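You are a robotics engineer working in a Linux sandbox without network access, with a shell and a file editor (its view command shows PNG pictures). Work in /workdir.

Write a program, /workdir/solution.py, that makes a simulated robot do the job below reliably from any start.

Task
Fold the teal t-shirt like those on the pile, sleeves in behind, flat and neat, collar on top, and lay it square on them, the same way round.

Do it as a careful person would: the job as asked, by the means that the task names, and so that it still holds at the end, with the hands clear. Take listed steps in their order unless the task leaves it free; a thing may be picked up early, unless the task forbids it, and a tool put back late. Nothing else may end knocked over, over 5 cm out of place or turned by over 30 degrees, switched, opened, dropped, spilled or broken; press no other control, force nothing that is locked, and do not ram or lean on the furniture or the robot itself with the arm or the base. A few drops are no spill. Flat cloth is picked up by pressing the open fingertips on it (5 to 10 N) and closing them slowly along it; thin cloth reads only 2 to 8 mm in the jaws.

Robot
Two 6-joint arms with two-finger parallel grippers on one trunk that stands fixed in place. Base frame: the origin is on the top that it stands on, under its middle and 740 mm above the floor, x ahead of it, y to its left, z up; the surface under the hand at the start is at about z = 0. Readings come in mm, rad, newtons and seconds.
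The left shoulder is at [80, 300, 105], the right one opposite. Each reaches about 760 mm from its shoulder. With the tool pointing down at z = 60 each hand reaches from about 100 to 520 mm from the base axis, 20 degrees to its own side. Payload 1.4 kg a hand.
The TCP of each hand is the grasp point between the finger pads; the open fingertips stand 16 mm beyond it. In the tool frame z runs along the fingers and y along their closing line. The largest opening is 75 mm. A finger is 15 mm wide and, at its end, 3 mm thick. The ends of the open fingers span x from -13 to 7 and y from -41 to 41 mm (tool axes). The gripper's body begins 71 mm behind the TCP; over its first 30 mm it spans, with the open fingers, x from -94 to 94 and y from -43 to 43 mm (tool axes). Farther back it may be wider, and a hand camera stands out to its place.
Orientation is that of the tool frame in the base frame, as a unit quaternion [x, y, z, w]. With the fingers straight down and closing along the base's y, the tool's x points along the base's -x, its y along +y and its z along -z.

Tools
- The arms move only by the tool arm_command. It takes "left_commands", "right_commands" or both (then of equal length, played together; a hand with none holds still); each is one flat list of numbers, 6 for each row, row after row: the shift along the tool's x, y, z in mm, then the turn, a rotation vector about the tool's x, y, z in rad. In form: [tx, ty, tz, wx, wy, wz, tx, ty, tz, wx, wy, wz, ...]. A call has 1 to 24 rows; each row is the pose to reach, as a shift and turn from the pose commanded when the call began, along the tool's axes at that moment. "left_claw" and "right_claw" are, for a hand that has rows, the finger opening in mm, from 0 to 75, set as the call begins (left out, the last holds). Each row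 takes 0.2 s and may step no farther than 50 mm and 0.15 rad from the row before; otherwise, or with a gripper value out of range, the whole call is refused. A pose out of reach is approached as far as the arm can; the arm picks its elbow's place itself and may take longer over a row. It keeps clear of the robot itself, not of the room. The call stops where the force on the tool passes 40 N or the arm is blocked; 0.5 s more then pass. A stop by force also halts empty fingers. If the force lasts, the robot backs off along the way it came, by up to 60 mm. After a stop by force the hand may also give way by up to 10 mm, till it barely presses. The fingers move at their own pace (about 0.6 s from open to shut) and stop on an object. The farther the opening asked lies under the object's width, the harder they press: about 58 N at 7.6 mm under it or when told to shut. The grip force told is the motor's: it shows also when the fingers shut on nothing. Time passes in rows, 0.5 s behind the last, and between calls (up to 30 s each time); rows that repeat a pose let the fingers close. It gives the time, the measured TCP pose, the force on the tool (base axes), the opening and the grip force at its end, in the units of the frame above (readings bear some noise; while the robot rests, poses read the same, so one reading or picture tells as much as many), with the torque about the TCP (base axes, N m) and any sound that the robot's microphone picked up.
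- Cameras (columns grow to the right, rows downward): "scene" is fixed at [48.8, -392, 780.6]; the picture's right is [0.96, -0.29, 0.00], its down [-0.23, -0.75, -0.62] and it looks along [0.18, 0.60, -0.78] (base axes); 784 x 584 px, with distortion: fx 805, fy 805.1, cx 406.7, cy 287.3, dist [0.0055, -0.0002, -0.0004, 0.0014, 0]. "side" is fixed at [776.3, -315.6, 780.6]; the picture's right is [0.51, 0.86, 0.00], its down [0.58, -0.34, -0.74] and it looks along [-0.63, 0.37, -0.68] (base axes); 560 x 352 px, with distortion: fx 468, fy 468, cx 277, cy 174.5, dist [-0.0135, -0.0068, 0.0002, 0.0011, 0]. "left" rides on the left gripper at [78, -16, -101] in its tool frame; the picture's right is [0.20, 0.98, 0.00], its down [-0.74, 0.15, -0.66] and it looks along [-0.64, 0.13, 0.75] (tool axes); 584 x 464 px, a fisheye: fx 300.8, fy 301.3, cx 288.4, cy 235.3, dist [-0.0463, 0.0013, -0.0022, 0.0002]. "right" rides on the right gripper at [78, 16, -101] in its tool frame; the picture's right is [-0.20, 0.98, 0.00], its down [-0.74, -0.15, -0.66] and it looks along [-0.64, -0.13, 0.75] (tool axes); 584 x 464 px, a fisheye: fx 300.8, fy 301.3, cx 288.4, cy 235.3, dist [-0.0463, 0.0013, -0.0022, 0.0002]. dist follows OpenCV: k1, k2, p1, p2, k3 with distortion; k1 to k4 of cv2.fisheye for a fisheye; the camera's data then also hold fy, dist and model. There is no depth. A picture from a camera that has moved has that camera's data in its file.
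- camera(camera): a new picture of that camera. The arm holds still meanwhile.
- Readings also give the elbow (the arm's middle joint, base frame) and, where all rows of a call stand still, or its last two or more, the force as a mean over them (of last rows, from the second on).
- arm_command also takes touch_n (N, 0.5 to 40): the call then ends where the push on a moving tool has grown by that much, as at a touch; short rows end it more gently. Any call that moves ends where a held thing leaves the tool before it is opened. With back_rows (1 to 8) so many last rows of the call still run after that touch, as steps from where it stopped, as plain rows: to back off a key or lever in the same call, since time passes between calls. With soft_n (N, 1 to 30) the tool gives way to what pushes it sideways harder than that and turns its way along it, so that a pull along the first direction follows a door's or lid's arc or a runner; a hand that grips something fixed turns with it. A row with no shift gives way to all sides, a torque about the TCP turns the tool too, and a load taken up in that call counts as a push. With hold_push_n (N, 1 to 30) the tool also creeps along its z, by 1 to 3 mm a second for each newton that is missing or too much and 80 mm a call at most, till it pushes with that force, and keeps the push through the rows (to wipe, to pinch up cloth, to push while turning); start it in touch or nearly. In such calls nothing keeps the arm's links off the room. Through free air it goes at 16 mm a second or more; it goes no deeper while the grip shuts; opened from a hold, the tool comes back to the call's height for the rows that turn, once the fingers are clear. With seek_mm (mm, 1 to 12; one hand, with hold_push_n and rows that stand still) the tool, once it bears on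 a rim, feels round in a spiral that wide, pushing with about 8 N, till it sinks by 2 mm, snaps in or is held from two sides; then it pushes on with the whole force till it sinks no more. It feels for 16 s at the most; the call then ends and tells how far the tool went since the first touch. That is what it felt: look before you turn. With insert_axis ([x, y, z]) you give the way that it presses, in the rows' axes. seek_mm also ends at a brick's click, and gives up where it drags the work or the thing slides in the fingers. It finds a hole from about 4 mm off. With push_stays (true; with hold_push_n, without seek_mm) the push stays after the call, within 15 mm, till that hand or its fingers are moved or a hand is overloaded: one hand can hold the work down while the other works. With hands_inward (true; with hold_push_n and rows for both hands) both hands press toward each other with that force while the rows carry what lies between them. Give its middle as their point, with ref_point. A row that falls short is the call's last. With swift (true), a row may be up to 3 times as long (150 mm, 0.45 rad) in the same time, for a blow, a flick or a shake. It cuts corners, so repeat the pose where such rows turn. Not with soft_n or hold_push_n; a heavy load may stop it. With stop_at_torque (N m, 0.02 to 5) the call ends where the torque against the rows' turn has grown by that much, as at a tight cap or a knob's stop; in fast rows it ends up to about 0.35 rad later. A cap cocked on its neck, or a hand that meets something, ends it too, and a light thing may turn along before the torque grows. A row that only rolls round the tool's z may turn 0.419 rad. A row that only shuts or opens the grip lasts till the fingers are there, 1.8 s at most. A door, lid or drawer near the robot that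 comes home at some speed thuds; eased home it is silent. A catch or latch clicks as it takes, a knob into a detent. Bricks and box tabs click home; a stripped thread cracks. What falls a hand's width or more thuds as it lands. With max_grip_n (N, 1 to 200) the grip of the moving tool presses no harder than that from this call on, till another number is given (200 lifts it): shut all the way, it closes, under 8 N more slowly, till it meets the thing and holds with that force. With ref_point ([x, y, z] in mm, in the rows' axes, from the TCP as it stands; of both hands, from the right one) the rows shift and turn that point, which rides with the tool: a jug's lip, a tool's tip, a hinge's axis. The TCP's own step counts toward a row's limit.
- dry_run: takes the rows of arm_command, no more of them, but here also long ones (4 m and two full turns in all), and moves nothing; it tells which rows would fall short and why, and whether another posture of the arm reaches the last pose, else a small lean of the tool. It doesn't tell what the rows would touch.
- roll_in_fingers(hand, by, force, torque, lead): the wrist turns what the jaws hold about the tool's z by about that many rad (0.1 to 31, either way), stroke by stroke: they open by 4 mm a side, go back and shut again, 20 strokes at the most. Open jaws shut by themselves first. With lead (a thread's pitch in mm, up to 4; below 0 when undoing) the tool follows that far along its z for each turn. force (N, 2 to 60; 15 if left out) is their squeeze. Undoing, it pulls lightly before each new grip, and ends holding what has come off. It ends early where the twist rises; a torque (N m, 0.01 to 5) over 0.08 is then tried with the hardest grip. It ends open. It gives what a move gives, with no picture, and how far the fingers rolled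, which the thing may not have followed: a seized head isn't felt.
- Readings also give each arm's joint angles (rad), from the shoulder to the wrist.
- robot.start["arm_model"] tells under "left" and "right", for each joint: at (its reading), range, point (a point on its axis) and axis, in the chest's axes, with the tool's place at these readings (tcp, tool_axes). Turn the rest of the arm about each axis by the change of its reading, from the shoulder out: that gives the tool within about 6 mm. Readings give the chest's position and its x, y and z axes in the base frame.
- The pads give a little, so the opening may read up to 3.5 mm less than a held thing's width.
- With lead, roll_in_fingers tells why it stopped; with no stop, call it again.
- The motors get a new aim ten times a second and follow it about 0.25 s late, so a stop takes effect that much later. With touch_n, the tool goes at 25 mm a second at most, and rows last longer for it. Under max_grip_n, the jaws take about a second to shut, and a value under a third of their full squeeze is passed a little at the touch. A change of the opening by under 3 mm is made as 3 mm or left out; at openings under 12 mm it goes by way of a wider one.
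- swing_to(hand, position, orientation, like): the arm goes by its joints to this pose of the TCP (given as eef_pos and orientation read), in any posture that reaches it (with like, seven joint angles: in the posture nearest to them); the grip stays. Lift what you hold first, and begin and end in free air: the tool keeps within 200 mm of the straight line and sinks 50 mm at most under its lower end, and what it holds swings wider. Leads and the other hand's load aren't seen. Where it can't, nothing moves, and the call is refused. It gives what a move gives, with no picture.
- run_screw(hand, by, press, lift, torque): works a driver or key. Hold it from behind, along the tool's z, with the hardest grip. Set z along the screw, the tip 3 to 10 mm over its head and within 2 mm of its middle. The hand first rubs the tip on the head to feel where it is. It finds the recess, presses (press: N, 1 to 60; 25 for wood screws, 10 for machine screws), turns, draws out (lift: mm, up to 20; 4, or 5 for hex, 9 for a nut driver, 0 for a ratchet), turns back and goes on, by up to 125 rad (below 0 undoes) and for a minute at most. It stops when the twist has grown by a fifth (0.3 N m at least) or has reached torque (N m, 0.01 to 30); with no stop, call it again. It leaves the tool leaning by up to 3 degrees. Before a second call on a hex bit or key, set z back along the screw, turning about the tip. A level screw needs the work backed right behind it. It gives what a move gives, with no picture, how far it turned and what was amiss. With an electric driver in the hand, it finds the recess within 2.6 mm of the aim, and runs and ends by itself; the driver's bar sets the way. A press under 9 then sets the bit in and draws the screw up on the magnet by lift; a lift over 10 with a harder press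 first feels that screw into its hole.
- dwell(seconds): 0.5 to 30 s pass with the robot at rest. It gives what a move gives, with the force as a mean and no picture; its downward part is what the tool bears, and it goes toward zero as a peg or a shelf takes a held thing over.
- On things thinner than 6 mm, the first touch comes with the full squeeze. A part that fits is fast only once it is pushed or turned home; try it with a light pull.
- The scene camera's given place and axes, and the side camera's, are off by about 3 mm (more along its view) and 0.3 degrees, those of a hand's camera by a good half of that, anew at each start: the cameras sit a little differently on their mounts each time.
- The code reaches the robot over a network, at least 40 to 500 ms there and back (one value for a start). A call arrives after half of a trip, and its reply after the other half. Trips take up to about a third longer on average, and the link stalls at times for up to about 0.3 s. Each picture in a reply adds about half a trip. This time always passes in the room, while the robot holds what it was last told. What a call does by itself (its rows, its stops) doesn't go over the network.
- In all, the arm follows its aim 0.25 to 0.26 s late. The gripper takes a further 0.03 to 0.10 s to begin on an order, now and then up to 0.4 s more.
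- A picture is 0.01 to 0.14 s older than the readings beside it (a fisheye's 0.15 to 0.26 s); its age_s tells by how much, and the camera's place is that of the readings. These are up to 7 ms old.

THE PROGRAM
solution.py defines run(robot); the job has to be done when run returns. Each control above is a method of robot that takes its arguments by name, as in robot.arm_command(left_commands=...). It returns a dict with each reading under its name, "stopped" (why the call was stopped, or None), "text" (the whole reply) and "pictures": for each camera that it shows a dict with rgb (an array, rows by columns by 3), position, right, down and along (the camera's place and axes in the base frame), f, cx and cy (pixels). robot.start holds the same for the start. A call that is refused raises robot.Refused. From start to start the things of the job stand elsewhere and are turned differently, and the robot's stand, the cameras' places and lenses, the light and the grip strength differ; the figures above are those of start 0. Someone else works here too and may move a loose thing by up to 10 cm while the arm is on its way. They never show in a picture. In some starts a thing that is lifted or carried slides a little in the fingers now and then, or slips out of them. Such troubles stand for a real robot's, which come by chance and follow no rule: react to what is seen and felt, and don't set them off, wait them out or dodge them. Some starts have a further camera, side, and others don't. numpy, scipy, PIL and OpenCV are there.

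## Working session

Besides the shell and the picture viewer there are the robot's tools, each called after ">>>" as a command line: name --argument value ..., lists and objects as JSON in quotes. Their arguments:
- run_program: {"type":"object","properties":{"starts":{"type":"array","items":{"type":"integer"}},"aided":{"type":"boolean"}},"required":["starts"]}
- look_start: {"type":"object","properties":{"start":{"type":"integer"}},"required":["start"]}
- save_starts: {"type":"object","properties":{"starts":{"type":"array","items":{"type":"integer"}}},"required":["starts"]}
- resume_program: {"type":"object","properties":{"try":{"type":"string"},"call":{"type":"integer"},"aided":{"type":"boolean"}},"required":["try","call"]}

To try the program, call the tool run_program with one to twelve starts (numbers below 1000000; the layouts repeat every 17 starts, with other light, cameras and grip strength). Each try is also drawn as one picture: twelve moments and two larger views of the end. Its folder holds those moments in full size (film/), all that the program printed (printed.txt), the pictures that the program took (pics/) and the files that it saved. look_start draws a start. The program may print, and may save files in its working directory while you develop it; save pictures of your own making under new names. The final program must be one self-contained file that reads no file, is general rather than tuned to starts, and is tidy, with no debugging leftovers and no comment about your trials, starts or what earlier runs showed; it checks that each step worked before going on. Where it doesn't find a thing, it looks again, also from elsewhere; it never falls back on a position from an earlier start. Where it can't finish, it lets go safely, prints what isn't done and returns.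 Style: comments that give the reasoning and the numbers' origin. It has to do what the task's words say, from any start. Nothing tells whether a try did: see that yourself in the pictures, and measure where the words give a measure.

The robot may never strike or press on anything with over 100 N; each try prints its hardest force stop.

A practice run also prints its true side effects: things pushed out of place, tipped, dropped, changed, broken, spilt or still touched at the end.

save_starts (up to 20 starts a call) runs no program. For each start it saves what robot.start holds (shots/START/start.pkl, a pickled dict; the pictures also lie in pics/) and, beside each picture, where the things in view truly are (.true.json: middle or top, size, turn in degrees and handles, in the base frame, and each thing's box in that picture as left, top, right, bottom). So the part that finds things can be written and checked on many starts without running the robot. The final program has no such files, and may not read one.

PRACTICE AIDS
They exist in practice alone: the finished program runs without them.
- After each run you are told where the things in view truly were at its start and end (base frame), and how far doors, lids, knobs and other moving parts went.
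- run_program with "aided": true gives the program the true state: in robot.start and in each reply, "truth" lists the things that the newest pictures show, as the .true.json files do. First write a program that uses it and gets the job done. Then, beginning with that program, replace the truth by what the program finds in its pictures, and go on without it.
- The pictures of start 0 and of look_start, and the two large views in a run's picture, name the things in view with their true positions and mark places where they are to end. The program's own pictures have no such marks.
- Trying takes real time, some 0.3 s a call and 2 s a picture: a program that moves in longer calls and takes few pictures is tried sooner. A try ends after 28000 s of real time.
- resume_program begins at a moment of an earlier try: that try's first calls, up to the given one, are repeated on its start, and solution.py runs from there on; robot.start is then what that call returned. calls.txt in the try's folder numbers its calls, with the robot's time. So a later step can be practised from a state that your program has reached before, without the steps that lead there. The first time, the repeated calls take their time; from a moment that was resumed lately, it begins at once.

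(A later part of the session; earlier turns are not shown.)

```bash
cd /workdir/dev; cat p2_see.py; cat p3_cloth.py; cat p8_dev.py; cat mk.sh
```

```text
# ---------------------------------------------------------------- seeing

class View:
    """A picture, sorted into teal cloth, yellow cloth and bare top, with its camera."""

    def __init__(self, picture, arm=None):
        self.picture, self.arm = picture, arm
        self.place = np.array(picture["position"], float)
        self.axes = np.array([picture[k] for k in ("right", "down", "along")], float)
        self.error_map = arm.error_map(arm.q) if arm else None
        self.own = np.zeros(6)      # this picture's own shift and turn, beyond its arm's error
        r, g, b = cv2.split(cv2.GaussianBlur(picture["rgb"].astype(np.float32), (0, 0), 0.8))
        total = r + g + b + 30      # the 30 keeps the grain of dark parts from counting as colour
        # Shares of the brightness hold under shadows and exposure. Green less red: teal 0.1 to
        # 0.3, the top -0.08 to -0.2, the robot near 0. Green less blue: yellow over 0.2.
        self.green, self.warm, self.bright = (g - r) / total, (g - b) / total, total
        self.teal = (self.green > 0.06) & (self.warm > -0.05) & (total > 95)
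        self.yellow = (self.warm + self.green > 0.125) & (self.green < 0.02) & (total > 150)
        self.bare = (self.green < -0.055) & (self.warm + self.green < 0.07) & (total > 110)

    def camera(self):
        """The camera's true place and axes."""
        e = self.own.copy()
        if self.arm:
            a = self.error_map @ self.arm.error
            e += np.r_[a[:3] + np.cross(a[3:], self.place), a[3:]]
        return self.place + e[:3], self.axes @ rot(e[3:]).T

    def lens(self, x, y, z):
        """Directions in the camera's axes to pixels."""
        p = self.picture
        k = p.get("dist", np.zeros(5))
        if p.get("model") == "fisheye":
            r = np.hypot(x, y)
            t = np.arctan2(r, z)
            s = t * (1 + t**2 * (k[0] + t**2 * (k[1] + t**2 * (k[2] + t**2 * k[3])))) / np.maximum(r, 1e-9)
            a, b, seen = x * s, y * s, t < 1.04      # the lens's circle ends at about 61 degrees
        else:
            x, y = x / np.maximum(z, 1e-3), y / np.maximum(z, 1e-3)
            r = np.minimum(x * x + y * y, 2.0)
            s = 1 + r * (k[0] + r * (k[1] + r * k[4]))
            a = x * s + 2 * k[2] * x * y + k[3] * (r + 2 * x * x)
            b = y * s + 2 * k[3] * x * y + k[2] * (r + 2 * y * y)
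            seen = r < 2.0
        return np.where(seen, p["f"] * a + p["cx"], -9), np.where(seen, p.get("fy", p["f"]) * b + p["cy"], -9)

    def rays(self, pixels):
        """Pixels to unit directions in the camera's axes."""
        p = self.picture
        K = np.array([[p["f"], 0, p["cx"]], [0, p.get("fy", p["f"]), p["cy"]], [0, 0, 1.0]])
        if len(pixels) == 0:
            return np.zeros((0, 3))
        undo = cv2.fisheye.undistortPoints if p.get("model") == "fisheye" else cv2.undistortPoints
        flat = undo(np.asarray(pixels, float)[:, None], K, np.asarray(p.get("dist", np.zeros(5)), float))[:, 0]
        d = np.c_[flat, np.ones(len(flat))]
        return d / np.linalg.norm(d, axis=1)[:, None]

    def sample(self, image, points):
        """The image's values where these points of the room appear; 0 outside the picture."""
        place, axes = self.camera()
        x, y = self.lens(*np.moveaxis((points - place) @ axes.T, -1, 0))
        return cv2.remap(image.astype(np.float32), x.astype(np.float32), y.astype(np.float32), cv2.INTER_LINEAR)

    def ground(self, rays, z):
        """Where rays meet the level z."""
        place, axes = self.camera()
        d = rays @ axes
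        return place + d * ((z - place[2]) / np.minimum(d[:, 2], -1e-3))[:, None]

    def rim(self, inside, core, outside):
        """Rays to the pixels where a colour ends against another (not where the robot hides it)."""
        def near(mask, size):
            return cv2.dilate(mask.astype(np.uint8), np.ones((size, size), np.uint8)) > 0
        core = cv2.morphologyEx(core.astype(np.uint8), cv2.MORPH_OPEN, np.ones((3, 3), np.uint8))
        rows, columns = np.nonzero(inside & near(~inside, 3) & near(core, 5) & near(outside, 7))
        rays = self.rays(np.c_[columns, rows])
        return rays[(rays @ self.camera()[1])[:, 2] < -0.35]     # flatter rays are too unsure

    def teal_rim(self):
        return self.rim(self.green > 0.02, self.teal, self.bare)


def grid(frame, u, v, z, cell):
    """Points of a level patch: rows go along u, columns along v."""
    a, b = np.meshgrid(np.arange(*u, cell), np.arange(*v, cell), indexing="ij")
    return frame.origin + a[..., None] * frame.u + b[..., None] * frame.v + z * UP


def vote(views, points, colour):
    """For each point +1 where the views show that colour, -1 for another, 0 where none sees it.
    A view counts the more, the more steeply it looks down on the point."""
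    total, weight = 0.0, 1e-3
    for view in views:
        d = points - view.camera()[0]
        steep = (d[..., 2] ** 2 / (d ** 2).sum(-1)) ** 2
        known = view.sample(view.teal | view.yellow | view.bare, points) * steep
        total = total + 2 * view.sample(getattr(view, colour), points) * steep - known
        weight = weight + known
    return total / weight


class Outline:
    """A closed outline, symmetric about u, given by its left half from bottom to top."""

    def __init__(self, half):
        self.corners = np.array([(u, -v) for u, v in half[::-1] if v] + list(half), float)
        points, normals = [], []
        for a, b in zip(self.corners, np.roll(self.corners, -1, 0)):
            n, t = int(np.linalg.norm(b - a)), unit(b - a)
            points += list(a + (b - a) * np.arange(n)[:, None] / n)
            normals += [(-t[1], t[0])] * n
        self.points, self.normals, self.tree = np.array(points), np.array(normals), cKDTree(points)

    def offsets(self, local):
        """How far outside the outline points lie, its normals there, and their plain distance."""
        distance, i = self.tree.query(local)
        return ((local - self.points[i]) * self.normals[i]).sum(1), self.normals[i], distance

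    def find(self, views, colour, z):
        """The rough frame in which the outline best covers that colour, in any direction."""
        cell, u, v = 8.0, (-300, 1000), (-1000, 800)
        seen = vote(views, grid(Frame((0, 0), 0), u, v, z, cell), colour).astype(np.float32)
        middle = self.corners.mean(0)
        half = int(np.linalg.norm(self.corners - middle, axis=1).max() / cell) + 2
        best = (-np.inf, None)
        for yaw in rad(np.arange(0, 360, 5)):
            turned = (self.corners - middle) @ rot([0, 0, yaw])[:2, :2].T / cell + half
            shape = np.zeros((2 * half + 1,) * 2, np.float32)
            cv2.fillPoly(shape, [np.round(turned[:, ::-1] * 16).astype(np.int32)], 1.0, shift=4)
            _, score, _, (j, i) = cv2.minMaxLoc(cv2.matchTemplate(seen, shape, cv2.TM_CCORR))
            if score > best[0]:
                centre = Frame((u[0] + (i + half) * cell, v[0] + (j + half) * cell), yaw)
                best = (score, Frame(centre.at(*-middle), yaw), score / shape.sum())
        return best[1], best[2]


# The spread shirt (mm), measured in a fixed camera's picture, from the middle of its hem: hem
# corner, armpit, sleeve end, shoulder seam, collar and the back of the neck.
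SHIRT = Outline([(0, 166), (261, 167), (246, 203), (336, 260), (397, 162), (436, 64), (448, 54),
                 (439, 44), (434, 24), (433, 0)])
CLOTH_Z = 4.0       # the height of the spread shirt's rim


def calibrate(views, arms, frame):
    """Fit the shirt's frame, both arms' errors and each picture's own small error together, so
    that the rims in all pictures fall on the outline. Gives the frame and each view's share of
    rim points within 5 mm of it."""
    rims = [v.teal_rim() for v in views]
    rims = [r[::len(r) // 250 + 1] for r in rims]
    first = {h: 3 + 12 * i for i, h in enumerate(HANDS)}
    size = 27 + 6 * len(views)
    # a fixed camera is good to 3 mm and 0.3 degrees (robot's data); a hand's adds its joints' play
    own = [[1.5] * 3 + [.007] * 3 if v.arm else [3.0] * 3 + [.005] * 3 for v in views]
    spread = np.r_[1e3, 1e3, 10, Arm.ERROR_SPREAD, Arm.ERROR_SPREAD, np.ravel(own)]
    for tolerance in (30, 30, 20, 15, 10, 7, 5, 4, 3, 3, 3, 3):
        off = np.r_[0, 0, 0, np.ravel([arms[h].error - Arm.ERROR_MEAN for h in HANDS]),
                    np.ravel([v.own for v in views])]
        H, g, shares = np.diag(spread ** -2.0), -off / spread ** 2, []
        for k, (view, rays) in enumerate(zip(views, rims)):
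            if len(rays) < 20:
                shares.append(None)
                continue
            points = view.ground(rays, CLOTH_Z)
            miss, n, distance = SHIRT.offsets(frame.local(points))
            n = n[:, :1] * frame.u + n[:, 1:] * frame.v
            d = points - view.camera()[0]
            pull = n - np.outer((n * d).sum(1) / d[:, 2], UP)   # the miss's change as the ray shifts
            J = np.zeros((len(miss), size))
            J[:, :2], J[:, 2] = -n[:, :2], -np.cross(points - frame.origin, n)[:, 2]
            J[:, 27 + 6 * k:33 + 6 * k] = np.c_[pull, np.cross(d, pull)]
            if view.arm:
                at = first[view.arm.name]
                J[:, at:at + 12] = np.c_[pull, np.cross(points, pull)] @ view.error_map
            # neighbouring rim points err alike: each is given 5 mm, more where the ray lies flat
            weight = 1 / (25 * (pull ** 2).sum(1)) / (1 + (distance / tolerance) ** 2) ** 2
            H, g = H + J.T @ (J * weight[:, None]), g - J.T @ (weight * miss)
            shares.append(float(np.mean(distance < 5)))
        step = np.linalg.solve(H, g)
        frame = Frame(frame.origin[:2] + step[:2], frame.yaw + step[2])
        for h in HANDS:
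            arms[h].error = arms[h].error + step[first[h]:first[h] + 12]
        for k, view in enumerate(views):
            view.own = view.own + step[27 + 6 * k:33 + 6 * k]
    return frame, shares


def look_pose(arm, azimuth, reach, z, spin=0.0, pitch=0.0):
    """A pose by its bearing from the arm's foot (degrees, towards the other arm) and distance."""
    yaw = -arm.side * rad(azimuth)
    return arm.base + reach * heading(yaw) + z * UP, tool(yaw - arm.side * rad(spin), rad(pitch))


def vantage(arm, points, lowest=130):
    """The pose from which a hand's camera looks most steeply down on all these points. The camera
    sits at (78, -16 on the left hand, -117) from the fingertips; it sees from 1 degree before the
    tool's axis up to the shut fingers, and 45 degrees to each side."""
    toward = bearing(points.mean(0) - arm.base)
    reach, aside, z, lean, spin = (a.ravel() for a in np.meshgrid(
        np.arange(150, 560, 30), rad(np.arange(-24, 25, 8)), lowest + np.arange(0, 100, 30),
        rad(np.arange(0, 37, 9)), rad(np.arange(-90, 91, 30))))
    out = heading(toward + aside)
    tips = arm.base + reach[:, None] * out + z[:, None] * UP
    R = rot(lean[:, None] * np.cross(out, UP)) @ rot((toward + aside + spin)[:, None] * UP) @ tool(0.0)
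    eye = np.array([78, -16 * arm.side, -117])
    rays = points - (tips + R @ eye)[:, None]
    x, y, ahead = np.moveaxis(rays @ R, -1, 0)
    beside, behind = eye[1] - eye[0] * y / np.minimum(x, -1), eye[2] - eye[0] * ahead / np.minimum(x, -1)
    seen = (x < -0.02 * ahead) & (abs(y) < ahead) & ((behind > 15) | (abs(beside) > 20 - 0.8 * behind) & (behind > -50))
    score = (seen * (1 - unit(rays)[..., 2])).mean(1) - 0.02 * abs(spin)
    order = np.argsort(-score * arm.reaches((tips, R)))[:200]
    best = order[np.argmax(arm.free(arm.balls((tips[order], R[order]))) > 20)]
    return tips[best], R[best]


# ---------------------------------------------------------------- planning

def dense(corners, step=25.0):
    """Points along a polygonal way; its first three coordinates measure the step."""
    corners = np.array(corners, float)
    legs = [np.linspace(a, b, int(length((b - a)[:3]) / step) + 2)[1:] for a, b in zip(corners, corners[1:])]
    return np.vstack([corners[:1], *legs])


def hover(pose):
    """The pose from which a hand comes down to this one: 55 mm back, partly along its fingers."""
    return pose[0] - 35 * pose[1][..., 2] + 20 * UP, pose[1]


class Way:
    """One hand's poses from a pinch to its letting go, and how awkward they are."""

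    def __init__(self, arm, points, axes, balls, cost):
        self.arm, self.poses, self.balls, self.cost = arm, list(zip(points, axes)), balls, cost


def ways(arm, points, line, turns, roll=0.0):
    """The ways in which a hand can pinch at the first point, with the jaws closing across the
    line, and then follow the points while it makes these turns. Roll is a turn of the tool about
    that line; without it both fingertips are level."""
    options = [(line + flip + rad(skew), rad(pitch), 2 * abs(skew) + pitch ** 2 / (50 if pitch > 0 else 20))
               for flip in (0, np.pi) for skew in (0, -10, 10, -20, 20) for pitch in (-20, -10, 0, 10, 20, 28, 36, 44)]
    grips = rot(roll * heading(line)) @ np.array([tool(yaw, pitch) for yaw, pitch, _ in options])
    costs = np.array([o[2] for o in options])
    fit = arm.reaches((points[0], grips)) & arm.reaches(hover((points[0], grips)))
    if not fit.any():
        return []
    axes, lean, whole = arm.leaned(points, rot(turns) @ grips[fit][:, None])
    axes[:, 0] = grips[fit]
    aims = arm.for_motors((points[::2], axes[:, ::2]))
    balls = arm.balls(aims)
    twist = abs(arm.solve(aims)[..., 5]).max(-1)
    costs = costs[fit] + np.degrees(lean[:, 0] + lean[:, -1] / 2 + lean.max(-1) / 4 + twist / 20)
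    good = whole & (arm.free(balls).min(-1) > 10)
    return sorted((Way(arm, points, *way) for way in zip(axes[good], balls[good], costs[good])), key=lambda w: w.cost)


def pairs(arms, tracks, line, turns, rolls=(0, 0), gap=20):
    """Ways for both hands along two tracks that keep the arms apart, the least awkward first."""
    both = []
    for hands in (HANDS, HANDS[::-1]):
        first = ways(arms[hands[0]], tracks[0], line, turns, rolls[0])
        second = ways(arms[hands[1]], tracks[1], line, turns, rolls[1]) if first else []
        both += [(a, b) for a in first for b in second]
    for a, b in sorted(both, key=lambda pair: pair[0].cost + pair[1].cost):
        if apart(a.balls[0], b.balls[0]) > gap and apart(a.balls, b.balls).min() > gap:
            yield a, b


def fold_tracks(ends, out, profile, spread=0.0, shift=0 * UP, turn=0.0, scale=1.0):
    """The fingertips' tracks and the tools' turns for a fold. The profile's rows give, for the
    middle between the pinches: its way towards the flap's side (out), its height, the tools'
    tilt in degrees, and its share of the shift and turn to the fold's new place."""
    middle, half = (ends[0] + ends[1]) / 2 * [1, 1, 0], (ends[1] - ends[0]) / 2
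    far = length(shift) + abs(turn) * 200 + 1e-3
    way = dense([(s, share * far, z, tilt, min(k // 2, 1)) for k, (s, z, tilt, share) in enumerate(profile)], 28)
    s, share, z, tilt, taut = way.T[..., None]
    spin = rot(share / far * turn * UP)
    less = (1 - scale) * (np.minimum(s, 0) * out + np.maximum(z - 28, 0) * UP)
    near = s * out + z * UP - less + half - np.sqrt((2 * length(half) + 2 * spread * taut) ** 2 - length(less)[:, None] ** 2) * unit(half) + spread * taut * unit(half)
    tracks = [middle + share / far * shift + (spin @ p[..., None])[..., 0] for p in (near, s * out + z * UP + half + spread * taut * unit(half))]
    turns = rotvec(spin @ rot(rad(tilt) * np.cross(UP, out)))
    back = rot(turns[-1]) @ UP
    tracks = [np.vstack([t, t[-1] + 15 * back, t[-1] + 40 * back + 15 * UP]) for t in tracks]
    return tracks, bearing(half), np.vstack([turns, turns[-1], turns[-1]])


def carries(arm, pick, goal, floor, z=5.0, L=215, end=20, skews=(0, -8, 8, -16, 16, -24, 24, -32, 32), flat=40, low=20, peel=0, slope=0, high=285):
    """pick: frame at the pinch; goal: frame at the near edge's goal."""
    top = floor + L + 8
    pick, goal = pick.moved(), goal.moved()
    keys = np.array([pick.at(0, 0, z), pick.at(0, 0, z + 25), pick.at(peel, 0, L - 15), pick.at(peel, 0, high), goal.at(L + 12, 0, max(high, top + 10)),
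                     goal.at(L + 8, 0, top - 20), goal.at(end + 20, 0, floor + low + 14), goal.at(end, 0, floor + low)])
    flip, pitch, skew = (a.ravel() for a in np.meshgrid([-90, 90], np.arange(-44, 45, 8.8), skews))
    roll, tilt = (a.ravel() for a in np.meshgrid(np.arange(-20, 61, 10), [0, -5, 5, -10, 10, -20, 20, -30, 30]))
    grips = np.array([tool(rad(a), rad(b)) for a, b in zip(flip, pitch)])
    leans = rot(-rad(roll)[:, None] * [0, 1, 0]) @ rot(rad(tilt)[:, None] * [1, 0, 0])
    first = rot((pick.yaw + rad(skew))[:, None] * UP)
    axes = [first @ rot([0, -rad(slope), 0]) @ grips] * 2
    cost = np.where(arm.reaches((keys[0], axes[0])) & arm.reaches(hover((keys[0], axes[0]))), 1.5 * abs(skew) + pitch ** 2 / 50, np.inf)
    last = rot(goal.yaw * UP)
    upright = tilt ** 2 / 4 + roll ** 2 / 400
    for k, turn, price in ((2, first[:, None], upright), (3, first[:, None], upright), (4, last, upright),
                           (5, last, upright), (7, last, tilt ** 2 / 4 + (roll - flat) ** 2 / 100)):
        tried = turn @ leans @ grips[:, None]
        good = arm.reaches((keys[k], tried)) & np.isfinite(cost)[:, None]
        if k == 7 and good.any():
            good[good] = arm.free(arm.balls((keys[k], tried[good]))) > 12
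        price = np.where(good, price, np.inf)
        cost = cost + price.min(1)
        axes += [tried[np.arange(len(tried)), price.argmin(1)]] * (2 if k == 7 else 1)
    W = dense(np.c_[keys, np.arange(len(keys))], 30)
    for i in np.argsort(cost)[:min(25, np.isfinite(cost).sum())]:
        k = np.minimum(W[:, 3].astype(int), len(keys) - 2)
        A = np.array([a[i] for a in axes])
        plain = A[k] @ rot((W[:, 3] - k)[:, None] * rotvec(A[k].swapaxes(1, 2) @ A[k + 1]))
        R, lean, whole = arm.leaned(W[:, :3], plain)
        points = np.vstack([W[:, :3], keys[-1] - 20 * R[-1, :, 2], keys[-1] - 45 * R[-1, :, 2] + 20 * UP])
        R = np.concatenate([R, R[-1:], R[-1:]])
        points = points + 3 * R[:, :, 0]
        q = arm.solve((points, R))
        if whole and arm.reaches((points, R)).all() and abs(np.diff(q, axis=0)).max() < 0.6 and arm.free(arm.balls((points, R))).min() > 5:
            way = Way(arm, points, R, None, cost[i])
            way.marks = [int(np.argmax(W[:, 3] >= j - 1e-6)) + 1 for j in range(8)]
            way.frames = pick, goal
            way.info = dict(flip=int(flip[i]), pitch=round(pitch[i]), skew=int(skew[i]), lean=round(np.degrees(lean.max())),
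                            rt=[(round(np.degrees(np.arctan2(M[0, 2], M[2, 2]))), round(np.degrees(np.arcsin(-M[1, 2])))) for M in
                                [(first[i] if j < 4 else last).T @ A[j] @ grips[i].T for j in (2, 3, 4, 5, 7)]])
            yield way


import os, pickle, time
LOG=[]
def note(*a):
    print(*[np.round(x,1) if isinstance(x,(np.ndarray,float)) else x for x in a], flush=True)
def variant():
    return int(os.getcwd().split('start')[-1].split('_')[0])
def truth(bot):
    T=bot.robot.start.get('truth') if 'truth' not in bot.reply else bot.reply['truth']
    return {t['name']:t for t in T} if T else {}
def true_frame(t):
    oc=np.array(t['own_corners']); hem=(oc[0]+oc[1])/2; u=np.array(t['neck'])-hem
    return Frame(hem,np.arctan2(u[1],u[0]))
def show(bot,tag):
    for h,a in bot.arms.items():
        note(' ',tag,h[0],'t',bot.reply['clock'],'tip',a.pose[0],'lag',a.reading[0]-a.aim[0],np.degrees(rotvec(a.reading[1]@a.aim[1].T)),'F',a.force,'gap',a.gap,bot.reply[h+'_grip_force'])
def topdown(views,frame,u=(-80,520),v=(-320,320),z=4,cell=1.):
    P=grid(frame,u,v,z,cell); tot=0; w=1e-9
    for vw in views:
        d=P-vw.camera()[0]; s=(d[...,2]**2/(d**2).sum(-1))**4/(d**2).sum(-1)*1e5*vw.picture['f']**2/9e4
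        ok=(vw.bright>150)&((abs(vw.green)>.04)|(vw.warm>.12)|((vw.bright>560)&bool(vw.arm)))
        k=(vw.sample(ok,P)*s)**2
        tot=tot+vw.sample(vw.picture['rgb'],P)*k[...,None]; w=w+k
    im=(tot/w[...,None]).astype('u1')[::-1,::-1,::-1].copy()
    for a in np.arange(np.ceil(u[0]/50)*50,u[1],50):
        for b in np.arange(np.ceil(v[0]/50)*50,v[1],50): cv2.drawMarker(im,(int((v[1]-b)/cell)-1,int((u[1]-a)/cell)-1),(255,255,255) if a and b else (0,0,255),0,5)
    return im
cd /workdir; cat dev/p[1-8]_*.py dev/$1.py > solution.py; python3 -m py_compile solution.py && echo built; date
```

```bash
cd /workdir/dev; cat e18.py
```

```text
LAY={0:((152,-191),50,(498,-328),55),1:((112,108),-7,(381,-321),-17),2:((130,75),1,(316,-400),28),3:((122,62),-6.5,(309,-384),7),4:((178,28),15,(348,-330),24),5:((160,151),-11.5,(295,-350),-8),6:((107,-126),18,(261,-517),-26),7:((226,-108),57,(423,-302),74),8:((165,82),2,(352,-386),22),9:((156,14),18,(365,-392),-10),10:((108,-17),11.5,(287,-400),-28),11:((160,0),17,(299,-408),14),12:((151,-200),56,(421,-280),66),13:((161,-45),40,(475,-335),77),14:((174,164),-20,(318,-377),-8),15:((159,132),-19,(271,-352),25),16:((156,22),-12,(338,-437),5)}
def tr(bot,f,tag=''):
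    t=truth(bot).get('teal t-shirt')
    if not t: return
    y=truth(bot).get('folded yellow t-shirt'); note('   own',tag,y['centre'][:2] if y and tag in('tow','end') else '',f.local(np.array(t['own_corners'])).round().astype(int).tolist(),'z',[int(c[2]) for c in t['own_corners']],'neck',f.local(np.array(t['neck'])).round().astype(int),'top',t['top_z'],'open',t['lies_open'])
    return t
def keep(name,views): pickle.dump([(v.picture,v.camera()) for v in views],open(name+'.pkl','wb'))
def approach(bot,plans,opening):
    for n,plan in zip(range(6),plans):
        bot.travel({w.arm.name:hover(w.poses[0]) for w in plan},claws={w.arm.name:opening for w in plan})
        d=bot.robot.dry_run(**bot.commands({w.arm.name:[w.arm.for_motors(p) for p in w.poses[::len(w.poses)//24+1]] for w in plan}))
        note(' plan',[(w.arm.name,round(w.cost),w.poses[0][0].round().tolist(),round(np.degrees(bearing(-w.poses[0][1][:,0]))),round(np.degrees(np.arccos(min(1,-w.poses[0][1][2,2]))))) for w in plan],d['text'][:200])
        if 'fall short' not in d['text']: return plan
    raise GiveUp('no plan')
def pinch(bot,plan,n=7):
    P={w.arm.name:w.poses[0] for w in plan}
    rows=bot.rows({h:[raised(P[h],18),raised(P[h],7)] for h in P},20)
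    for h in P:
        goal=bot.arms[h].pressing(P[h],n); rows[h]+=[between(rows[h][-1],goal,t) for t in (.35,.7,1)]
    bot.play(rows); bot.hold(P,1,claws={h:0 for h in P})
    note('   shut',[(h,(bot.arms[h].pose[0]-P[h][0]).round().tolist(),bot.arms[h].gap,bot.arms[h].force[2]) for h in P])
def survey(bot,f,u,spread=110):
    A=bot.arms; c=f.at(u,0); views=[]
    for h in HANDS:
        o=[k for k in HANDS if k!=h][0]
        bot.travel({h:vantage(A[h],np.array([f.at(u+a,b,10) for a in (-125,0,125) for b in (-spread,0,spread)])),o:A[o].park},claws={k:0 for k in HANDS}); views.append(bot.look(h))
    return views
def rim_points(views,z): return np.vstack([v.ground(v.teal_rim(),z) for v in views])
def align(points,frame,keep):
    for tol in (20,15,10,7,5,5):
        p=frame.local(points); p=p[keep(*p.T)]; miss,n,d=SHIRT.offsets(p); w=1/(1+(d/tol)**2)**2
        J=np.c_[n,(p[:,0]-330)*n[:,1]-p[:,1]*n[:,0]]
        s=np.linalg.solve(J.T@(J*w[:,None])+np.diag([1,1,1e4]),J.T@(w*miss)); frame=frame.moved(*s,about=330)
    return frame,float(np.mean(d<8))
def edge(points,f,axis,at,span,window=45):
    p=f.local(points); x,y=p[:,1-axis],p[:,axis]; ok=(x>span[0])&(x<span[1])&(abs(y-at)<window)
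    if ok.sum()<15: return at,0.
    x,y=x[ok]-np.mean(span),y[ok]; c=np.array([np.median(y),0]); J=np.c_[np.ones(len(x)),x]
    for tol in (15,8,5,5):
        w=1/(1+((y-J@c)/tol)**2)**2; c=np.linalg.solve(J.T@(J*w[:,None])+np.diag([0,1e3]),J.T@(w*y))
    return c[0],np.arctan(c[1])*(1 if axis else -1)
def packet(points,f,near):
    for it in range(2):
        n,a=edge(points,f,0,near,(-70,70)); r,b=edge(points,f,1,-95,(near+25,near+195)); l,c=edge(points,f,1,95,(near+25,near+195)); far,_=edge(points,f,0,435,(-80,80))
        g=f.moved(0,(l+r)/2,(a+1.5*b+1.5*c)/4,about=near+114); near=n
        if it==0: f=g
    note('   packet',f,'near %.0f far %.0f right %.0f left %.0f'%(n,far,r,l),np.degrees([a,b,c]))
    return Frame(g.at(n+114,0),g.yaw),(l-r)/2
def final(bot,pile):
    a=bot.arms['right']; views=[]
    for side in (-1,1):
        bot.travel({'right':vantage(a,np.array([pile.at(x,y,52) for x,y in ((-125,-105),(125,105),(0,0),(125*side,-105*side),(125*side,0),(0,-105*side))]),150),'left':bot.arms['left'].park},claws={'right':0}); views.append(bot.look('right'))
    keep('end',views); tr(bot,pile,'end'); cv2.imwrite('end.png',topdown(views,pile,(-200,200),(-200,200),60))
    e,h=packet(rim_points(views,55),pile.moved(-329),215); note('RESULT',pile.local(e.origin),np.degrees(e.yaw-pile.yaw),2*h,bot.reply['clock'])
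def look_at(bot,f,u,spread,tag,keepf,z=9):
    views=survey(bot,f,u,spread); P=rim_points(views,z); keep(tag,views)
    f,share=align(P,f,keepf); note('  seen',f,share); tr(bot,f)
    cv2.imwrite(tag+'.png',topdown(views,f,(u-280,u+280),(-280,280),10)); return f,P

def clearance(points,pile):
    p=abs(pile.local(points))-[115,95]; return length(np.maximum(p,0)).min()
PROF={
 0:[(0,3,0,3,0,0),(0,28,0,28,0,0),(-135,105,-175,150,0,0),(-125,88,-160,125,0,0),(-55,34,-60,42,0,.1),(-20,20,-20,22,0,.95),(0,8,0,8,0,1)],
 1:[(0,3,0,3,0,0),(0,28,0,28,0,0),(-120,105,-170,150,-15,0),(-105,85,-145,125,-25,0),(-48,36,-52,42,-25,.1),(-20,20,-20,22,-25,.95),(-3,10,-3,10,-25,1)],
 2:[(0,3,0,3,0,0),(0,28,0,28,0,0),(-107,107,-165,150,0,0),(-85,91,-130,125,0,0),(-18,31,-28,32,0,.1),(20,20,20,20,0,.95),(30,8,30,8,0,1)],
 3:[(0,3,0,3,0,0),(0,28,0,28,0,0),(-120,105,-170,150,0,0),(-105,56,-125,75,0,0),(-45,44,-50,50,0,.1),(-8,22,-8,22,0,.95),(8,8,8,8,0,1)]}
K=[0]
def fold_tracks(ends,out,profile,shift,turn):
    middle,half=(ends[0]+ends[1])/2*[1,1,0],(ends[1]-ends[0])/2
    far=length(shift)+abs(turn)*200+1e-3
    way=dense([(s,share*far,z,tilt,s0,z0) for s0,z0,s,z,tilt,share in profile],28)
    s,share,z,tilt,s0,z0=way.T[...,None]
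    spin=rot(share/far*turn*UP)
    near=s0*out+z0*UP+half-np.sqrt((2*length(half))**2-(s-s0)**2-(z-z0)**2)*unit(half)
    tracks=[middle+share/far*shift+(spin@p[...,None])[...,0] for p in (near,s*out+z*UP+half)]
    turns=rotvec(spin@rot(-rad(tilt)*np.cross(UP,out)))
    back=rot(turns[-1])@UP
    tracks=[np.vstack([t,t[-1]+15*back,t[-1]+40*back+15*UP]) for t in tracks]
    return tracks,bearing(half),np.vstack([turns,turns[-1],turns[-1]])
def side_tracks(f,s,g,vh=80,vs=92):
    return fold_tracks([f.at(50,s*vh),f.at(385,s*vs)],s*f.v,PROF[K[0]],shift=g.at(217,s*83)-f.at(217,s*83),turn=g.yaw-f.yaw)
def cost(plan): return sum(w.cost for w in plan) if plan else np.inf
def plan_sides(A,f,pile):
    best=(np.inf,)
    for s in (-1,1):
        for d,t in ((0,0),(40,0),(80,0),(120,0),(160,0),(40,10),(80,10),(120,10)):
            g=f.moved(0,s*d,rad(t),about=217); c=.15*d+t+5*(s>0)
            if clearance(np.array([g.at(u,s*90) for u in range(0,440,40)]),pile)<50 or c>best[0]: continue
            c+=cost(next(pairs(A,*side_tracks(g,-s,g),gap=35),None))
            if c<best[0]: c+=cost(next(pairs(A,*side_tracks(f,s,g),gap=35),None))
            if c<best[0]: best=c,s,g,d,t
    note('sides',best); return best[1:3]
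def perform(bot,plans,opening,tag,f=None,free=28,n=7):
    note(tag); plan=approach(bot,plans,opening); pinch(bot,plan,n); i=1
    if f is not None:
        z=np.array([p[0][2] for p in plan[0].poses]); i=int(np.nonzero(z>z.max()-1)[0][-1])+1
        bot.move({w.arm.name:w.poses[1:i] for w in plan},step=32); [bot.look(c) for c in bot.fixed]; tr(bot,f,'hang')
    bot.move({w.arm.name:w.poses[i:-2] for w in plan},step=32)
    note('   down',[(w.arm.name,(w.arm.pose[0]-w.poses[-3][0]).round().tolist(),w.arm.gap) for w in plan],bot.reply['clock'])
    H=[w.arm.name for w in plan]; bot.hold(H,1,claws={h:free for h in H}); bot.move({w.arm.name:w.poses[-2:] for w in plan},step=30)

def pile_views(bot,pile,z):
    a=bot.arms['right']; views=[]
    for side in (-1,1):
        bot.travel({'right':vantage(a,np.array([pile.at(x,y,z) for x,y in ((-125,-105),(125,105),(0,0),(125*side,-105*side),(125*side,0),(0,-105*side))]),150),'left':bot.arms['left'].park},claws={'right':0}); views.append(bot.look('right'))
    return views
def one(ws):
    for w in ws: note(w.info); yield [w]
def strip_outline(a,b): return Outline([(0,a),(424,b),(436,64),(448,54),(439,44),(434,24),(433,0)])
def fit_strip(P,f,a=85,b=85):
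    for tol in (30,30,20,15,10,7,5,5):
        O=strip_outline(a,b); p=f.local(P); miss,n,d=O.offsets(p); w=1/(1+(d/tol)**2)**2; side=abs(n[:,1])*(abs(p[:,1])>65); t=p[:,0]/424
        J=np.c_[n,(p[:,0]-220)*n[:,1]-p[:,1]*n[:,0],side*(1-t),side*t]
        s=np.linalg.solve(J.T@(J*w[:,None])+np.diag([1,1,1e4,20*(tol>15)*50+5,20*(tol>15)*50+5]),J.T@(w*miss)); f=f.moved(*s[:3],about=220); a+=s[3]; b+=s[4]
    return f,a,b,np.mean(d<8)
def hang_note(bot,f,tag):
    bot.reply=dict(bot.reply,truth=bot.robot.camera(camera='right').get('truth',[])); [bot.look(c) for c in bot.fixed]
    a=bot.arms['right']; tr(bot,Frame(a.pose[0],f.yaw),tag); note('     tip z',a.pose[0][2],'lag',np.degrees(rotvec(a.reading[1]@a.aim[1].T)@np.array([f.u,f.v,UP]).T))
def carry(bot,plans,opening,tag):
    note(tag); (w,)=approach(bot,plans,opening); pinch(bot,[w],8); m=w.marks
    bot.move({'right':w.poses[1:m[3]]},step=32,rest=2); bot.look('scene')
    bot.move({'right':w.poses[m[3]:m[4]]},step=22,rest=3)
    bot.move({'right':w.poses[m[4]:-2]},step=32)
    note('   down',(w.arm.pose[0]-w.poses[-3][0]).round().tolist(),w.arm.gap,bot.reply['clock'])
    bot.hold(['right'],1,claws={'right':28}); bot.move({'right':w.poses[-2:]},step=30)
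def run(robot):
    n=variant(); k=K[0]=n//17%4; L=LAY[n%17]; pile=Frame(L[2],rad(L[3]))
    import sys; sys.stdout=open('log.txt','w'); note('variant',k)
    bot=Robot(robot); A=bot.arms
    views=[View(robot.start['pictures'][c],A.get(c)) for c in robot.start['pictures']]
    for a in [(15,330,125,35),(55,170,130,-35),(30,400,100,10,20)]:
        bot.travel({h:look_pose(A[h],*a) for h in HANDS},claws={h:0 for h in HANDS}); views+=[bot.look(h) for h in HANDS]
    f,sc=SHIRT.find(views,'teal',CLOTH_Z); f,sh=calibrate(views,A,f); note(f,bot.reply['clock'])
    pickle.dump({h:A[h].error for h in HANDS},open('err.pkl','wb')); keep('first',views)
    try:
        s,g=plan_sides(A,f,pile); v=(80,92)
        perform(bot,pairs(A,*side_tracks(f,s,g,*v),gap=33),40,'side')
        f,P=look_at(bot,g,220,100,'a0',lambda u,v:s*v<50,6); note('  edge',edge(P,f,1,s*88,(40,400)))
        perform(bot,pairs(A,*side_tracks(f,-s,f,*v),gap=30),40,'side')
        views=survey(bot,f,220,100); keep('a1',views); pickle.dump(truth(bot),open('a1_truth.pkl','wb'))
        f,a,b,share=fit_strip(rim_points(views,13),f,v[0]-4,v[1]-4); note('  strip',f,a,b,share*100); tr(bot,f)
        cv2.imwrite('a1.png',topdown(views,f,(-60,500),(-280,280),10))
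        pickle.dump((f.origin,f.yaw,(a+b)/2),open('f.pkl','wb'))
        bot.travel({'left':A['left'].park})
        carry(bot,one(carries(A['right'],f.moved(203),pile.moved(-114),42)),70,'single')
        final(bot,pile)
    except GiveUp as e: note('gave up',e)
```

```bash
cd /workdir/dev; cat e20.py | sed -n 1,182p | cut -c1-260 | tail -75; cat off.py mock.py ms.py sum.sh
```

```text
    return views
def one(ws):
    for w in ws: note(w.info); yield [w]
def strip_outline(a,b): return Outline([(0,a),(424,b),(436,64),(448,54),(439,44),(434,24),(433,0)])
def fit_strip(P,f,a=85,b=85):
    for tol in (30,30,20,15,10,7,5,5):
        O=strip_outline(a,b); p=f.local(P); miss,n,d=O.offsets(p); w=1/(1+(d/tol)**2)**2; side=abs(n[:,1])*(abs(p[:,1])>65); t=p[:,0]/424
        J=np.c_[n,(p[:,0]-220)*n[:,1]-p[:,1]*n[:,0],side*(1-t),side*t]
        s=np.linalg.solve(J.T@(J*w[:,None])+np.diag([1,1,1e4,20*(tol>15)*50+5,20*(tol>15)*50+5]),J.T@(w*miss)); f=f.moved(*s[:3],about=220); a+=s[3]; b+=s[4]
    return f,a,b,np.mean(d<8)
def hang_note(bot,f,tag):
    bot.reply=dict(bot.reply,truth=bot.robot.camera(camera='right').get('truth',[])); [bot.look(c) for c in bot.fixed]
    a=bot.arms['right']; tr(bot,Frame(a.pose[0],f.yaw),tag); note('     tip z',a.pose[0][2],'lag',np.degrees(rotvec(a.reading[1]@a.aim[1].T)@np.array([f.u,f.v,UP]).T))
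def carries(arm, pick, goal, floor, opening=70, peel=0, brush=0, z=5.0, skews=(0, -8, 8, -16, 16, -24, 24), flat=40, low=20, up=0, **_):
    D=(opening-8)/2; L=448-203-D; top=floor+L+8; high=top+20; end=D-11
    lay=[goal.at(227, 0, high),goal.at(223, 0, top - 20),goal.at(200,0,top-43)]
    if brush: lay=[goal.at(215+brush, 0, high),goal.at(215+brush, 0, top - 55),goal.at(186,0,top-55)]
    keys = np.array([pick.at(0, 0, z), pick.at(0, 0, z + 25), pick.at(peel, 0, L - 15), pick.at(peel, 0, high), *lay,
                     goal.at(end + 20, 0, floor + low + 14), goal.at(end, 0, floor + low)])
    flip, pitch, skew = (a.ravel() for a in np.meshgrid([-90, 90], np.arange(-44, 45, 8.8), skews))
    roll, tilt = (a.ravel() for a in np.meshgrid(np.arange(-20, 71, 10), [0, -5, 5, -10, 10, -20, 20, -30, 30]))
    grips = np.array([tool(rad(a), rad(b)) for a, b in zip(flip, pitch)])
    leans = rot(-rad(roll)[:, None] * [0, 1, 0]) @ rot(rad(tilt)[:, None] * [1, 0, 0])
    first = rot((pick.yaw + rad(skew))[:, None] * UP)
    axes = [first @ grips] * 2
    cost = np.where(arm.reaches((keys[0], axes[0])) & arm.reaches(hover((keys[0], axes[0]))), 3 * abs(skew) + pitch ** 2 / 30, np.inf)
    last = rot(goal.yaw * UP)
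    upright = tilt ** 2 / 4 + (roll-up) ** 2 / 400; lying=tilt ** 2 / 4 + (roll - flat) ** 2 / 100
    for k, turn, price in ((2, first[:, None], upright), (3, first[:, None], upright), (4, last, upright),
                           (5, last, upright), (6,last,upright/4), (8, last, lying)):
        tried = turn @ leans @ grips[:, None]
        good = arm.reaches((keys[k], tried)) & np.isfinite(cost)[:, None]
        if k >= 7 and good.any():
            good[good] = arm.free(arm.balls((keys[k], tried[good]))) > 12
        price = np.where(good, price, np.inf)
        cost = cost + price.min(1)
        axes += [tried[np.arange(len(tried)), price.argmin(1)]] * (2 if k == 8 else 1)
    W = dense(np.c_[keys, np.arange(len(keys))], 30)
    for i in np.argsort(cost)[:min(25, np.isfinite(cost).sum())]:
        k = np.minimum(W[:, 3].astype(int), len(keys) - 2)
        A = np.array([a[i] for a in axes])
        plain = A[k] @ rot((W[:, 3] - k)[:, None] * rotvec(A[k].swapaxes(1, 2) @ A[k + 1]))
        R, lean, whole = arm.leaned(W[:, :3], plain)
        points = np.vstack([W[:, :3], keys[-1] - 20 * R[-1, :, 2], keys[-1] - 45 * R[-1, :, 2] + 20 * UP])
        R = np.concatenate([R, R[-1:], R[-1:]])
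        points = points + 3 * R[:, :, 0]
        q = arm.solve((points, R))
        if whole and arm.reaches((points, R)).all() and abs(np.diff(q, axis=0)).max() < 0.6 and arm.free(arm.balls((points, R))).min() > 5:
            way = Way(arm, points, R, None, cost[i])
            way.marks = [int(np.argmax(W[:, 3] >= j - 1e-6)) + 1 for j in range(9)]
            way.info = dict(flip=int(flip[i]), pitch=round(pitch[i]), skew=int(skew[i]), lean=round(np.degrees(lean.max())),
                            rt=[(round(np.degrees(np.arctan2(M[0, 2], M[2, 2]))), round(np.degrees(np.arcsin(-M[1, 2])))) for M in
                                [(first[i] if j < 4 else last).T @ A[j] @ grips[i].T for j in (2, 3, 4, 5, 6,8)]])
            yield way
def carry(bot,f,pile,P):
    note('single'); (w,)=approach(bot,one(carries(bot.arms['right'],f.moved(203),pile.moved(-114),42,**P)),P.get('opening',70)); pinch(bot,[w],P.get('press',8)); m=w.marks
    cv2.imwrite('pinch.png',bot.look('right').picture['rgb'][...,::-1])
    bot.move({'right':w.poses[1:m[3]]},step=32,rest=2); cv2.imwrite('hang.png',bot.look('scene').picture['rgb'][...,::-1]); note('  held',w.arm.gap)
    bot.move({'right':w.poses[m[3]:m[4]]},step=22,rest=3)
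    bot.move({'right':w.poses[m[4]:-2]},step=32)
    note('   down',(w.arm.pose[0]-w.poses[-3][0]).round().tolist(),w.arm.gap,bot.reply['clock'])
    bot.hold(['right'],1,claws={'right':28}); bot.move({'right':w.poses[-2:]},step=30)
class Resumed:
    def __init__(s,robot,base): s.r=robot; s.start=pickle.load(open('/workdir/shots/%d/start.pkl'%(base%17),'rb'))
    def __getattr__(s,k): return getattr(s.r,k)
def run(robot):
    import sys,json,glob; sys.stdout=open('log.txt','w'); n=variant()
    Q=json.load(open('/workdir/dev/queue.json')); P=Q.pop(0); json.dump(Q,open('/workdir/dev/queue.json','w')); note('variant',P)
    d=sorted(glob.glob('/workdir/runs/*_start%d/f.pkl'%n))[0][:-5]
    bot=Robot(Resumed(robot,n)); L=LAY[n%17]; pile=Frame(L[2],rad(L[3]))
    for h,e in pickle.load(open(d+'err.pkl','rb')).items():
        a=bot.arms[h]; a.error=e; a.read(robot.start); a.aim=a.reading
    o,y,_=pickle.load(open(d+'f.pkl','rb'))
    try: carry(bot,Frame(o,y),pile,P); final(bot,pile)
    except GiveUp as e: note('gave up',e)
# offline helper: loads the library and a saved start
import pickle,glob,sys,numpy as np,time
G={}
def lib():
    src=''.join(open(f).read() for f in sorted(glob.glob('/workdir/dev/p[1-8]_*.py')))
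    exec(compile(src,'lib','exec'),G); return G
class Fake:
    def __init__(s,n): s.start=pickle.load(open(f'/workdir/shots/{n}/start.pkl','rb'))
LAY={0:((152,-191),50,(498,-328),55),1:((112,108),-7,(381,-321),-17),2:((130,75),1,(316,-400),28),3:((122,62),-6.5,(309,-384),7),4:((178,28),15,(348,-330),24),5:((160,151),-11.5,(295,-350),-8),6:((107,-126),18,(261,-517),-26),7:((226,-108),57,(423,-302),74),8:((165,82),2,(352,-386),22),9:((156,14),18,(365,-392),-10),10:((108,-17),11.5,(287,-400),-28),11:((160,0),17,(299,-408),14),12:((151,-200),56,(421,-280),66),13:((161,-45),40,(475,-335),77),14:((174,164),-20,(318,-377),-8),15:((159,132),-19,(271,-352),25),16:((156,22),-12,(338,-437),5)}
# kinematic stand-in for the robot: plays a solution without physics, to catch errors and reach problems
import sys,os,pickle,numpy as np,json
from scipy.spatial.transform import Rotation as Ro
class Mock:
    class Refused(Exception): pass
    def __init__(s,n,G):
        s.start=pickle.load(open(f'/workdir/shots/{n%17}/start.pkl','rb')); s.G=G; s.clock=0; s.n=0
        s.arms={h:G['Arm'](h,s.start) for h in ('left','right')}; s.st={k:v for k,v in s.start.items() if k not in('pictures','arm_model')}
    def arm_command(s,**k):
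        text=''; n=0
        for h,a in s.arms.items():
            rows=k.get(h+'_commands')
            if not rows: continue
            rows=np.reshape(rows,(-1,6)); assert 1<=len(rows)<=24; n=len(rows)
            d=np.diff(np.vstack([np.zeros(6),rows]),axis=0)
            assert np.linalg.norm(d[:,:3],axis=1).max()<=50,('step',h,np.linalg.norm(d[:,:3],axis=1).max())
            Rs=[np.eye(3)]+[Ro.from_rotvec(r[3:]).as_matrix() for r in rows]
            assert max(np.linalg.norm(Ro.from_matrix(x.T@y).as_rotvec()) for x,y in zip(Rs,Rs[1:]))<=.15,('turn',h)
            p=np.array(s.st[h+'_eef_pos']); R=Ro.from_quat(s.st[h+'_orientation']).as_matrix(); q=a.q
            for r,Q in zip(rows,Rs[1:]):
                P=p+R@r[:3]; Q=R@Q; q=a.solve((P+16*Q[:,2],Q)); miss=np.linalg.norm(a.forward(np.clip(q,a.limits[:,0],a.limits[:,1]))[0]-P-16*Q[:,2])
                if miss>3: print('MOCK: out of reach',h,P.round(),round(float(miss)),np.degrees(q).round(),[f.name+str(f.lineno) for f in __import__('traceback').extract_stack()[1:-1]],file=sys.stderr); break
            s.st[h+'_eef_pos']=list(P); s.st[h+'_orientation']=list(Ro.from_matrix(Q).as_quat()); full=np.zeros(7); full[a.used]=q; s.st[h+'_joint angles']=list(full)
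            if h+'_claw' in k: s.st[h+'_finger_gap']=k[h+'_claw'] or 4.0
            a.read(s.st)
        s.clock+=n*.2+.7; s.n+=1
        return dict(s.st,stopped=None,text=text,clock=s.clock)
    def camera(s,camera): s.clock+=.1; return dict(pictures={camera:s.start['pictures'][camera]})
    def dry_run(s,**k): return dict(text='',stopped=None)
def patch(G,n):
    from off import LAY
    L=LAY[n%17]; f=G['Frame'](L[0],np.radians(L[1]))
    G['calibrate']=lambda *a:(f,[]); G['SHIRT'].find=lambda *a:(f,1); G['truth']=lambda b:{}
    G['align']=lambda p,f,k:(f,1.); G['fit_strip']=lambda p,f,a,b:(f,a,b,1.); G['edge']=lambda p,f,axis,at,*a,**k:(at,0.)
if __name__=='__main__':
    src=open('/workdir/solution.py').read()
    for n in map(int,sys.argv[1:]):
        os.makedirs(f'/tmp/m_start{n}',exist_ok=True); os.chdir(f'/tmp/m_start{n}')
        G={}; exec(compile(src,'solution.py','exec'),G); m=Mock(n,G); patch(G,n); G['run'](m); sys.stdout.flush(); sys.stdout=sys.__stdout__
        print(n,'clock',round(m.clock),'calls',m.n,[l for l in open('log.txt') if 'gave' in l] if os.path.exists('log.txt') else '')
# contact sheet of one file from every start of a run: ms.py RUN cols width file [file...]
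import sys,cv2,glob,os,numpy as np
sys.path.insert(0,'/workdir/dev')
from sheet import sheet
run=sys.argv[1]; cols=int(sys.argv[2]); w=int(sys.argv[3])
ds=sorted(glob.glob(f'/workdir/runs/{run}_start*'),key=lambda d:int(d.split('start')[-1].split('_')[0]))
only=os.environ.get('S'); 
if only: ds=[d for d in ds if d.split('start')[-1] in only.split(',')]
items=[]
for d in ds:
    for p in sys.argv[4:]:
        idx=-1
        if '@' in p: p,idx=p.split('@'); idx=int(idx)
        fs=sorted(glob.glob(f'{d}/{p}'))
        try: im=cv2.imread(fs[idx]); nm=os.path.basename(fs[idx])[:-4]
        except IndexError: im=None
        if im is None: continue
        c=os.environ.get('C')
        if c: x0,y0,x1,y1=map(int,c.split(',')); im=im[y0:y1,x0:x1]
        items.append((d.split('start')[-1]+' '+nm,im))
cv2.imwrite('/workdir/dev/v.png',sheet(items,cols,w))
cd /workdir; for d in runs/$1_start*; do n=${d##*start}; echo "== $n L$((n%17)) $(grep variant $d/log.txt) $(grep sides $d/log.txt | sed 's/np.float64//;s/([0-9.]*)//') $(grep '  strip' $d/log.txt | sed 's/.*deg)//') gaps $(sed -n '/^single/,$p' $d/log.txt | grep -E 'shut' | sed 's/.*\], //;s/, np.*//' | tr '\n' ' ') $(grep held $d/log.txt) $(grep -o "'pitch.*'lean" $d/log.txt | tr -d "'" | sed 's/, lean//') $(grep 'own end' $d/log.txt | grep -o 'top [0-9]*')"; grep -E "cut short|gave" $d/log.txt; done
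```

```bash
cd /workdir; ls runs | wc -l; ls runs | awk -F_ '{print $1}' | uniq -c | tr '\n' ' '; ls runs/018_start* -d; ls runs/018_start$(ls runs | grep ^018 | head -1 | sed 's/.*start//'); cat runs/$(ls runs | grep ^021 | head -1)/log.txt | cut -c1-300; df -h /workdir | tail -1
```

```text
169
      1 002       1 003       2 004       6 005      12 006      12 007      12 008      12 009       3 010      12 011      12 012       1 013       1 014       1 015       1 016      12 017      12 018      12 019      12 020      12 021      12 022       1 023       1 024       1 025       1 026       1 027       1 028       1 029       1 030 runs/018_start204
runs/018_start207
runs/018_start208
runs/018_start211
runs/018_start215
runs/018_start219
runs/018_start220
runs/018_start222
runs/018_start223
runs/018_start229
runs/018_start230
runs/018_start234
a0.pkl
a0.png
a1.pkl
a1.png
a1_truth.pkl
calls.txt
end.pkl
end.png
err.pkl
f.pkl
film
film.png
first.pkl
log.txt
pics
pile.pkl
pile_truth.pkl
printed.txt
solution.py
variant 0
(151, -189, 49.7 deg) 7.5
sides (np.float64(32.2865329003084), 1, (120, -163, 49.7 deg), 40, 0)
side
 plan [('right', 6, [122.0, -99.0, 3.0], 52, 10), ('left', 8, [330.0, 164.0, 3.0], 52, 0)] every row is in reach
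   shut [('right', [-0.0, 0.0, 5.0], 3.8, np.float64(10.6)), ('left', [-2.0, 3.0, -2.0], 3.6, np.float64(7.2))]
   down [('right', [5.0, -3.0, 3.0], 3.6), ('left', [-0.0, -1.0, 2.0], 3.6)] 29.0
  seen (112, -154, 49.3 deg) 0.8
   own   [[4, -7], [1, -170], [345, -253], [370, -7]] z [2, 2, 7, 1] neck [429  -5] top 22.0 open 0.8
  edge (np.float64(76.69052600663724), np.float64(0.060023775433609705))
side
 plan [('right', 6, [205.0, -169.0, 3.0], 47, 10), ('left', 5, [432.0, 77.0, 3.0], 47, 0)] every row is in reach
   shut [('right', [-2.0, -1.0, 4.0], 3.1, np.float64(10.0)), ('left', [0.0, 3.0, -1.0], 2.9, np.float64(7.8))]
   down [('right', [-1.0, 2.0, 3.0], 3.1), ('left', [-1.0, 0.0, 1.0], 2.9)] 52.0
  strip (117, -173, 49.8 deg) 70.6 92.3 92.6
   own   [[17, -2], [28, 4], [384, 36], [376, -8]] z [2, 6, 14, 1] neck [434  -4] top 26.0 open 0.5
single
{'flip': -90, 'pitch': 18, 'skew': 0, 'lean': 0, 'rt': [(-20, 0), (-30, 0), (-50, 0), (-40, 0), (-40, 0)]}
 plan [('right', 20, [245.0, -16.0, 4.0], -40, 18)] every row is in reach
   shut [('right', [-2.0, -3.0, 4.0], 4.0, np.float64(12.1))]
   down [1.0, 2.0, 4.0] 3.9 88.0
   own end [498.0, -328.0] [[59, 1], [50, 1], [84, 47], [60, -16]] z [49, 51, 56, 50] neck [113  -9] top 81.0 open 0.3
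   packet (323, -606, 57.9 deg) near 219 far 439 right -85 left 85 [-1.3 -3.5  5. ]
RESULT [3.9 0.9] 3.2 169.9 96.3
/dev/vda        252G  6.5G   75G   8% /
```

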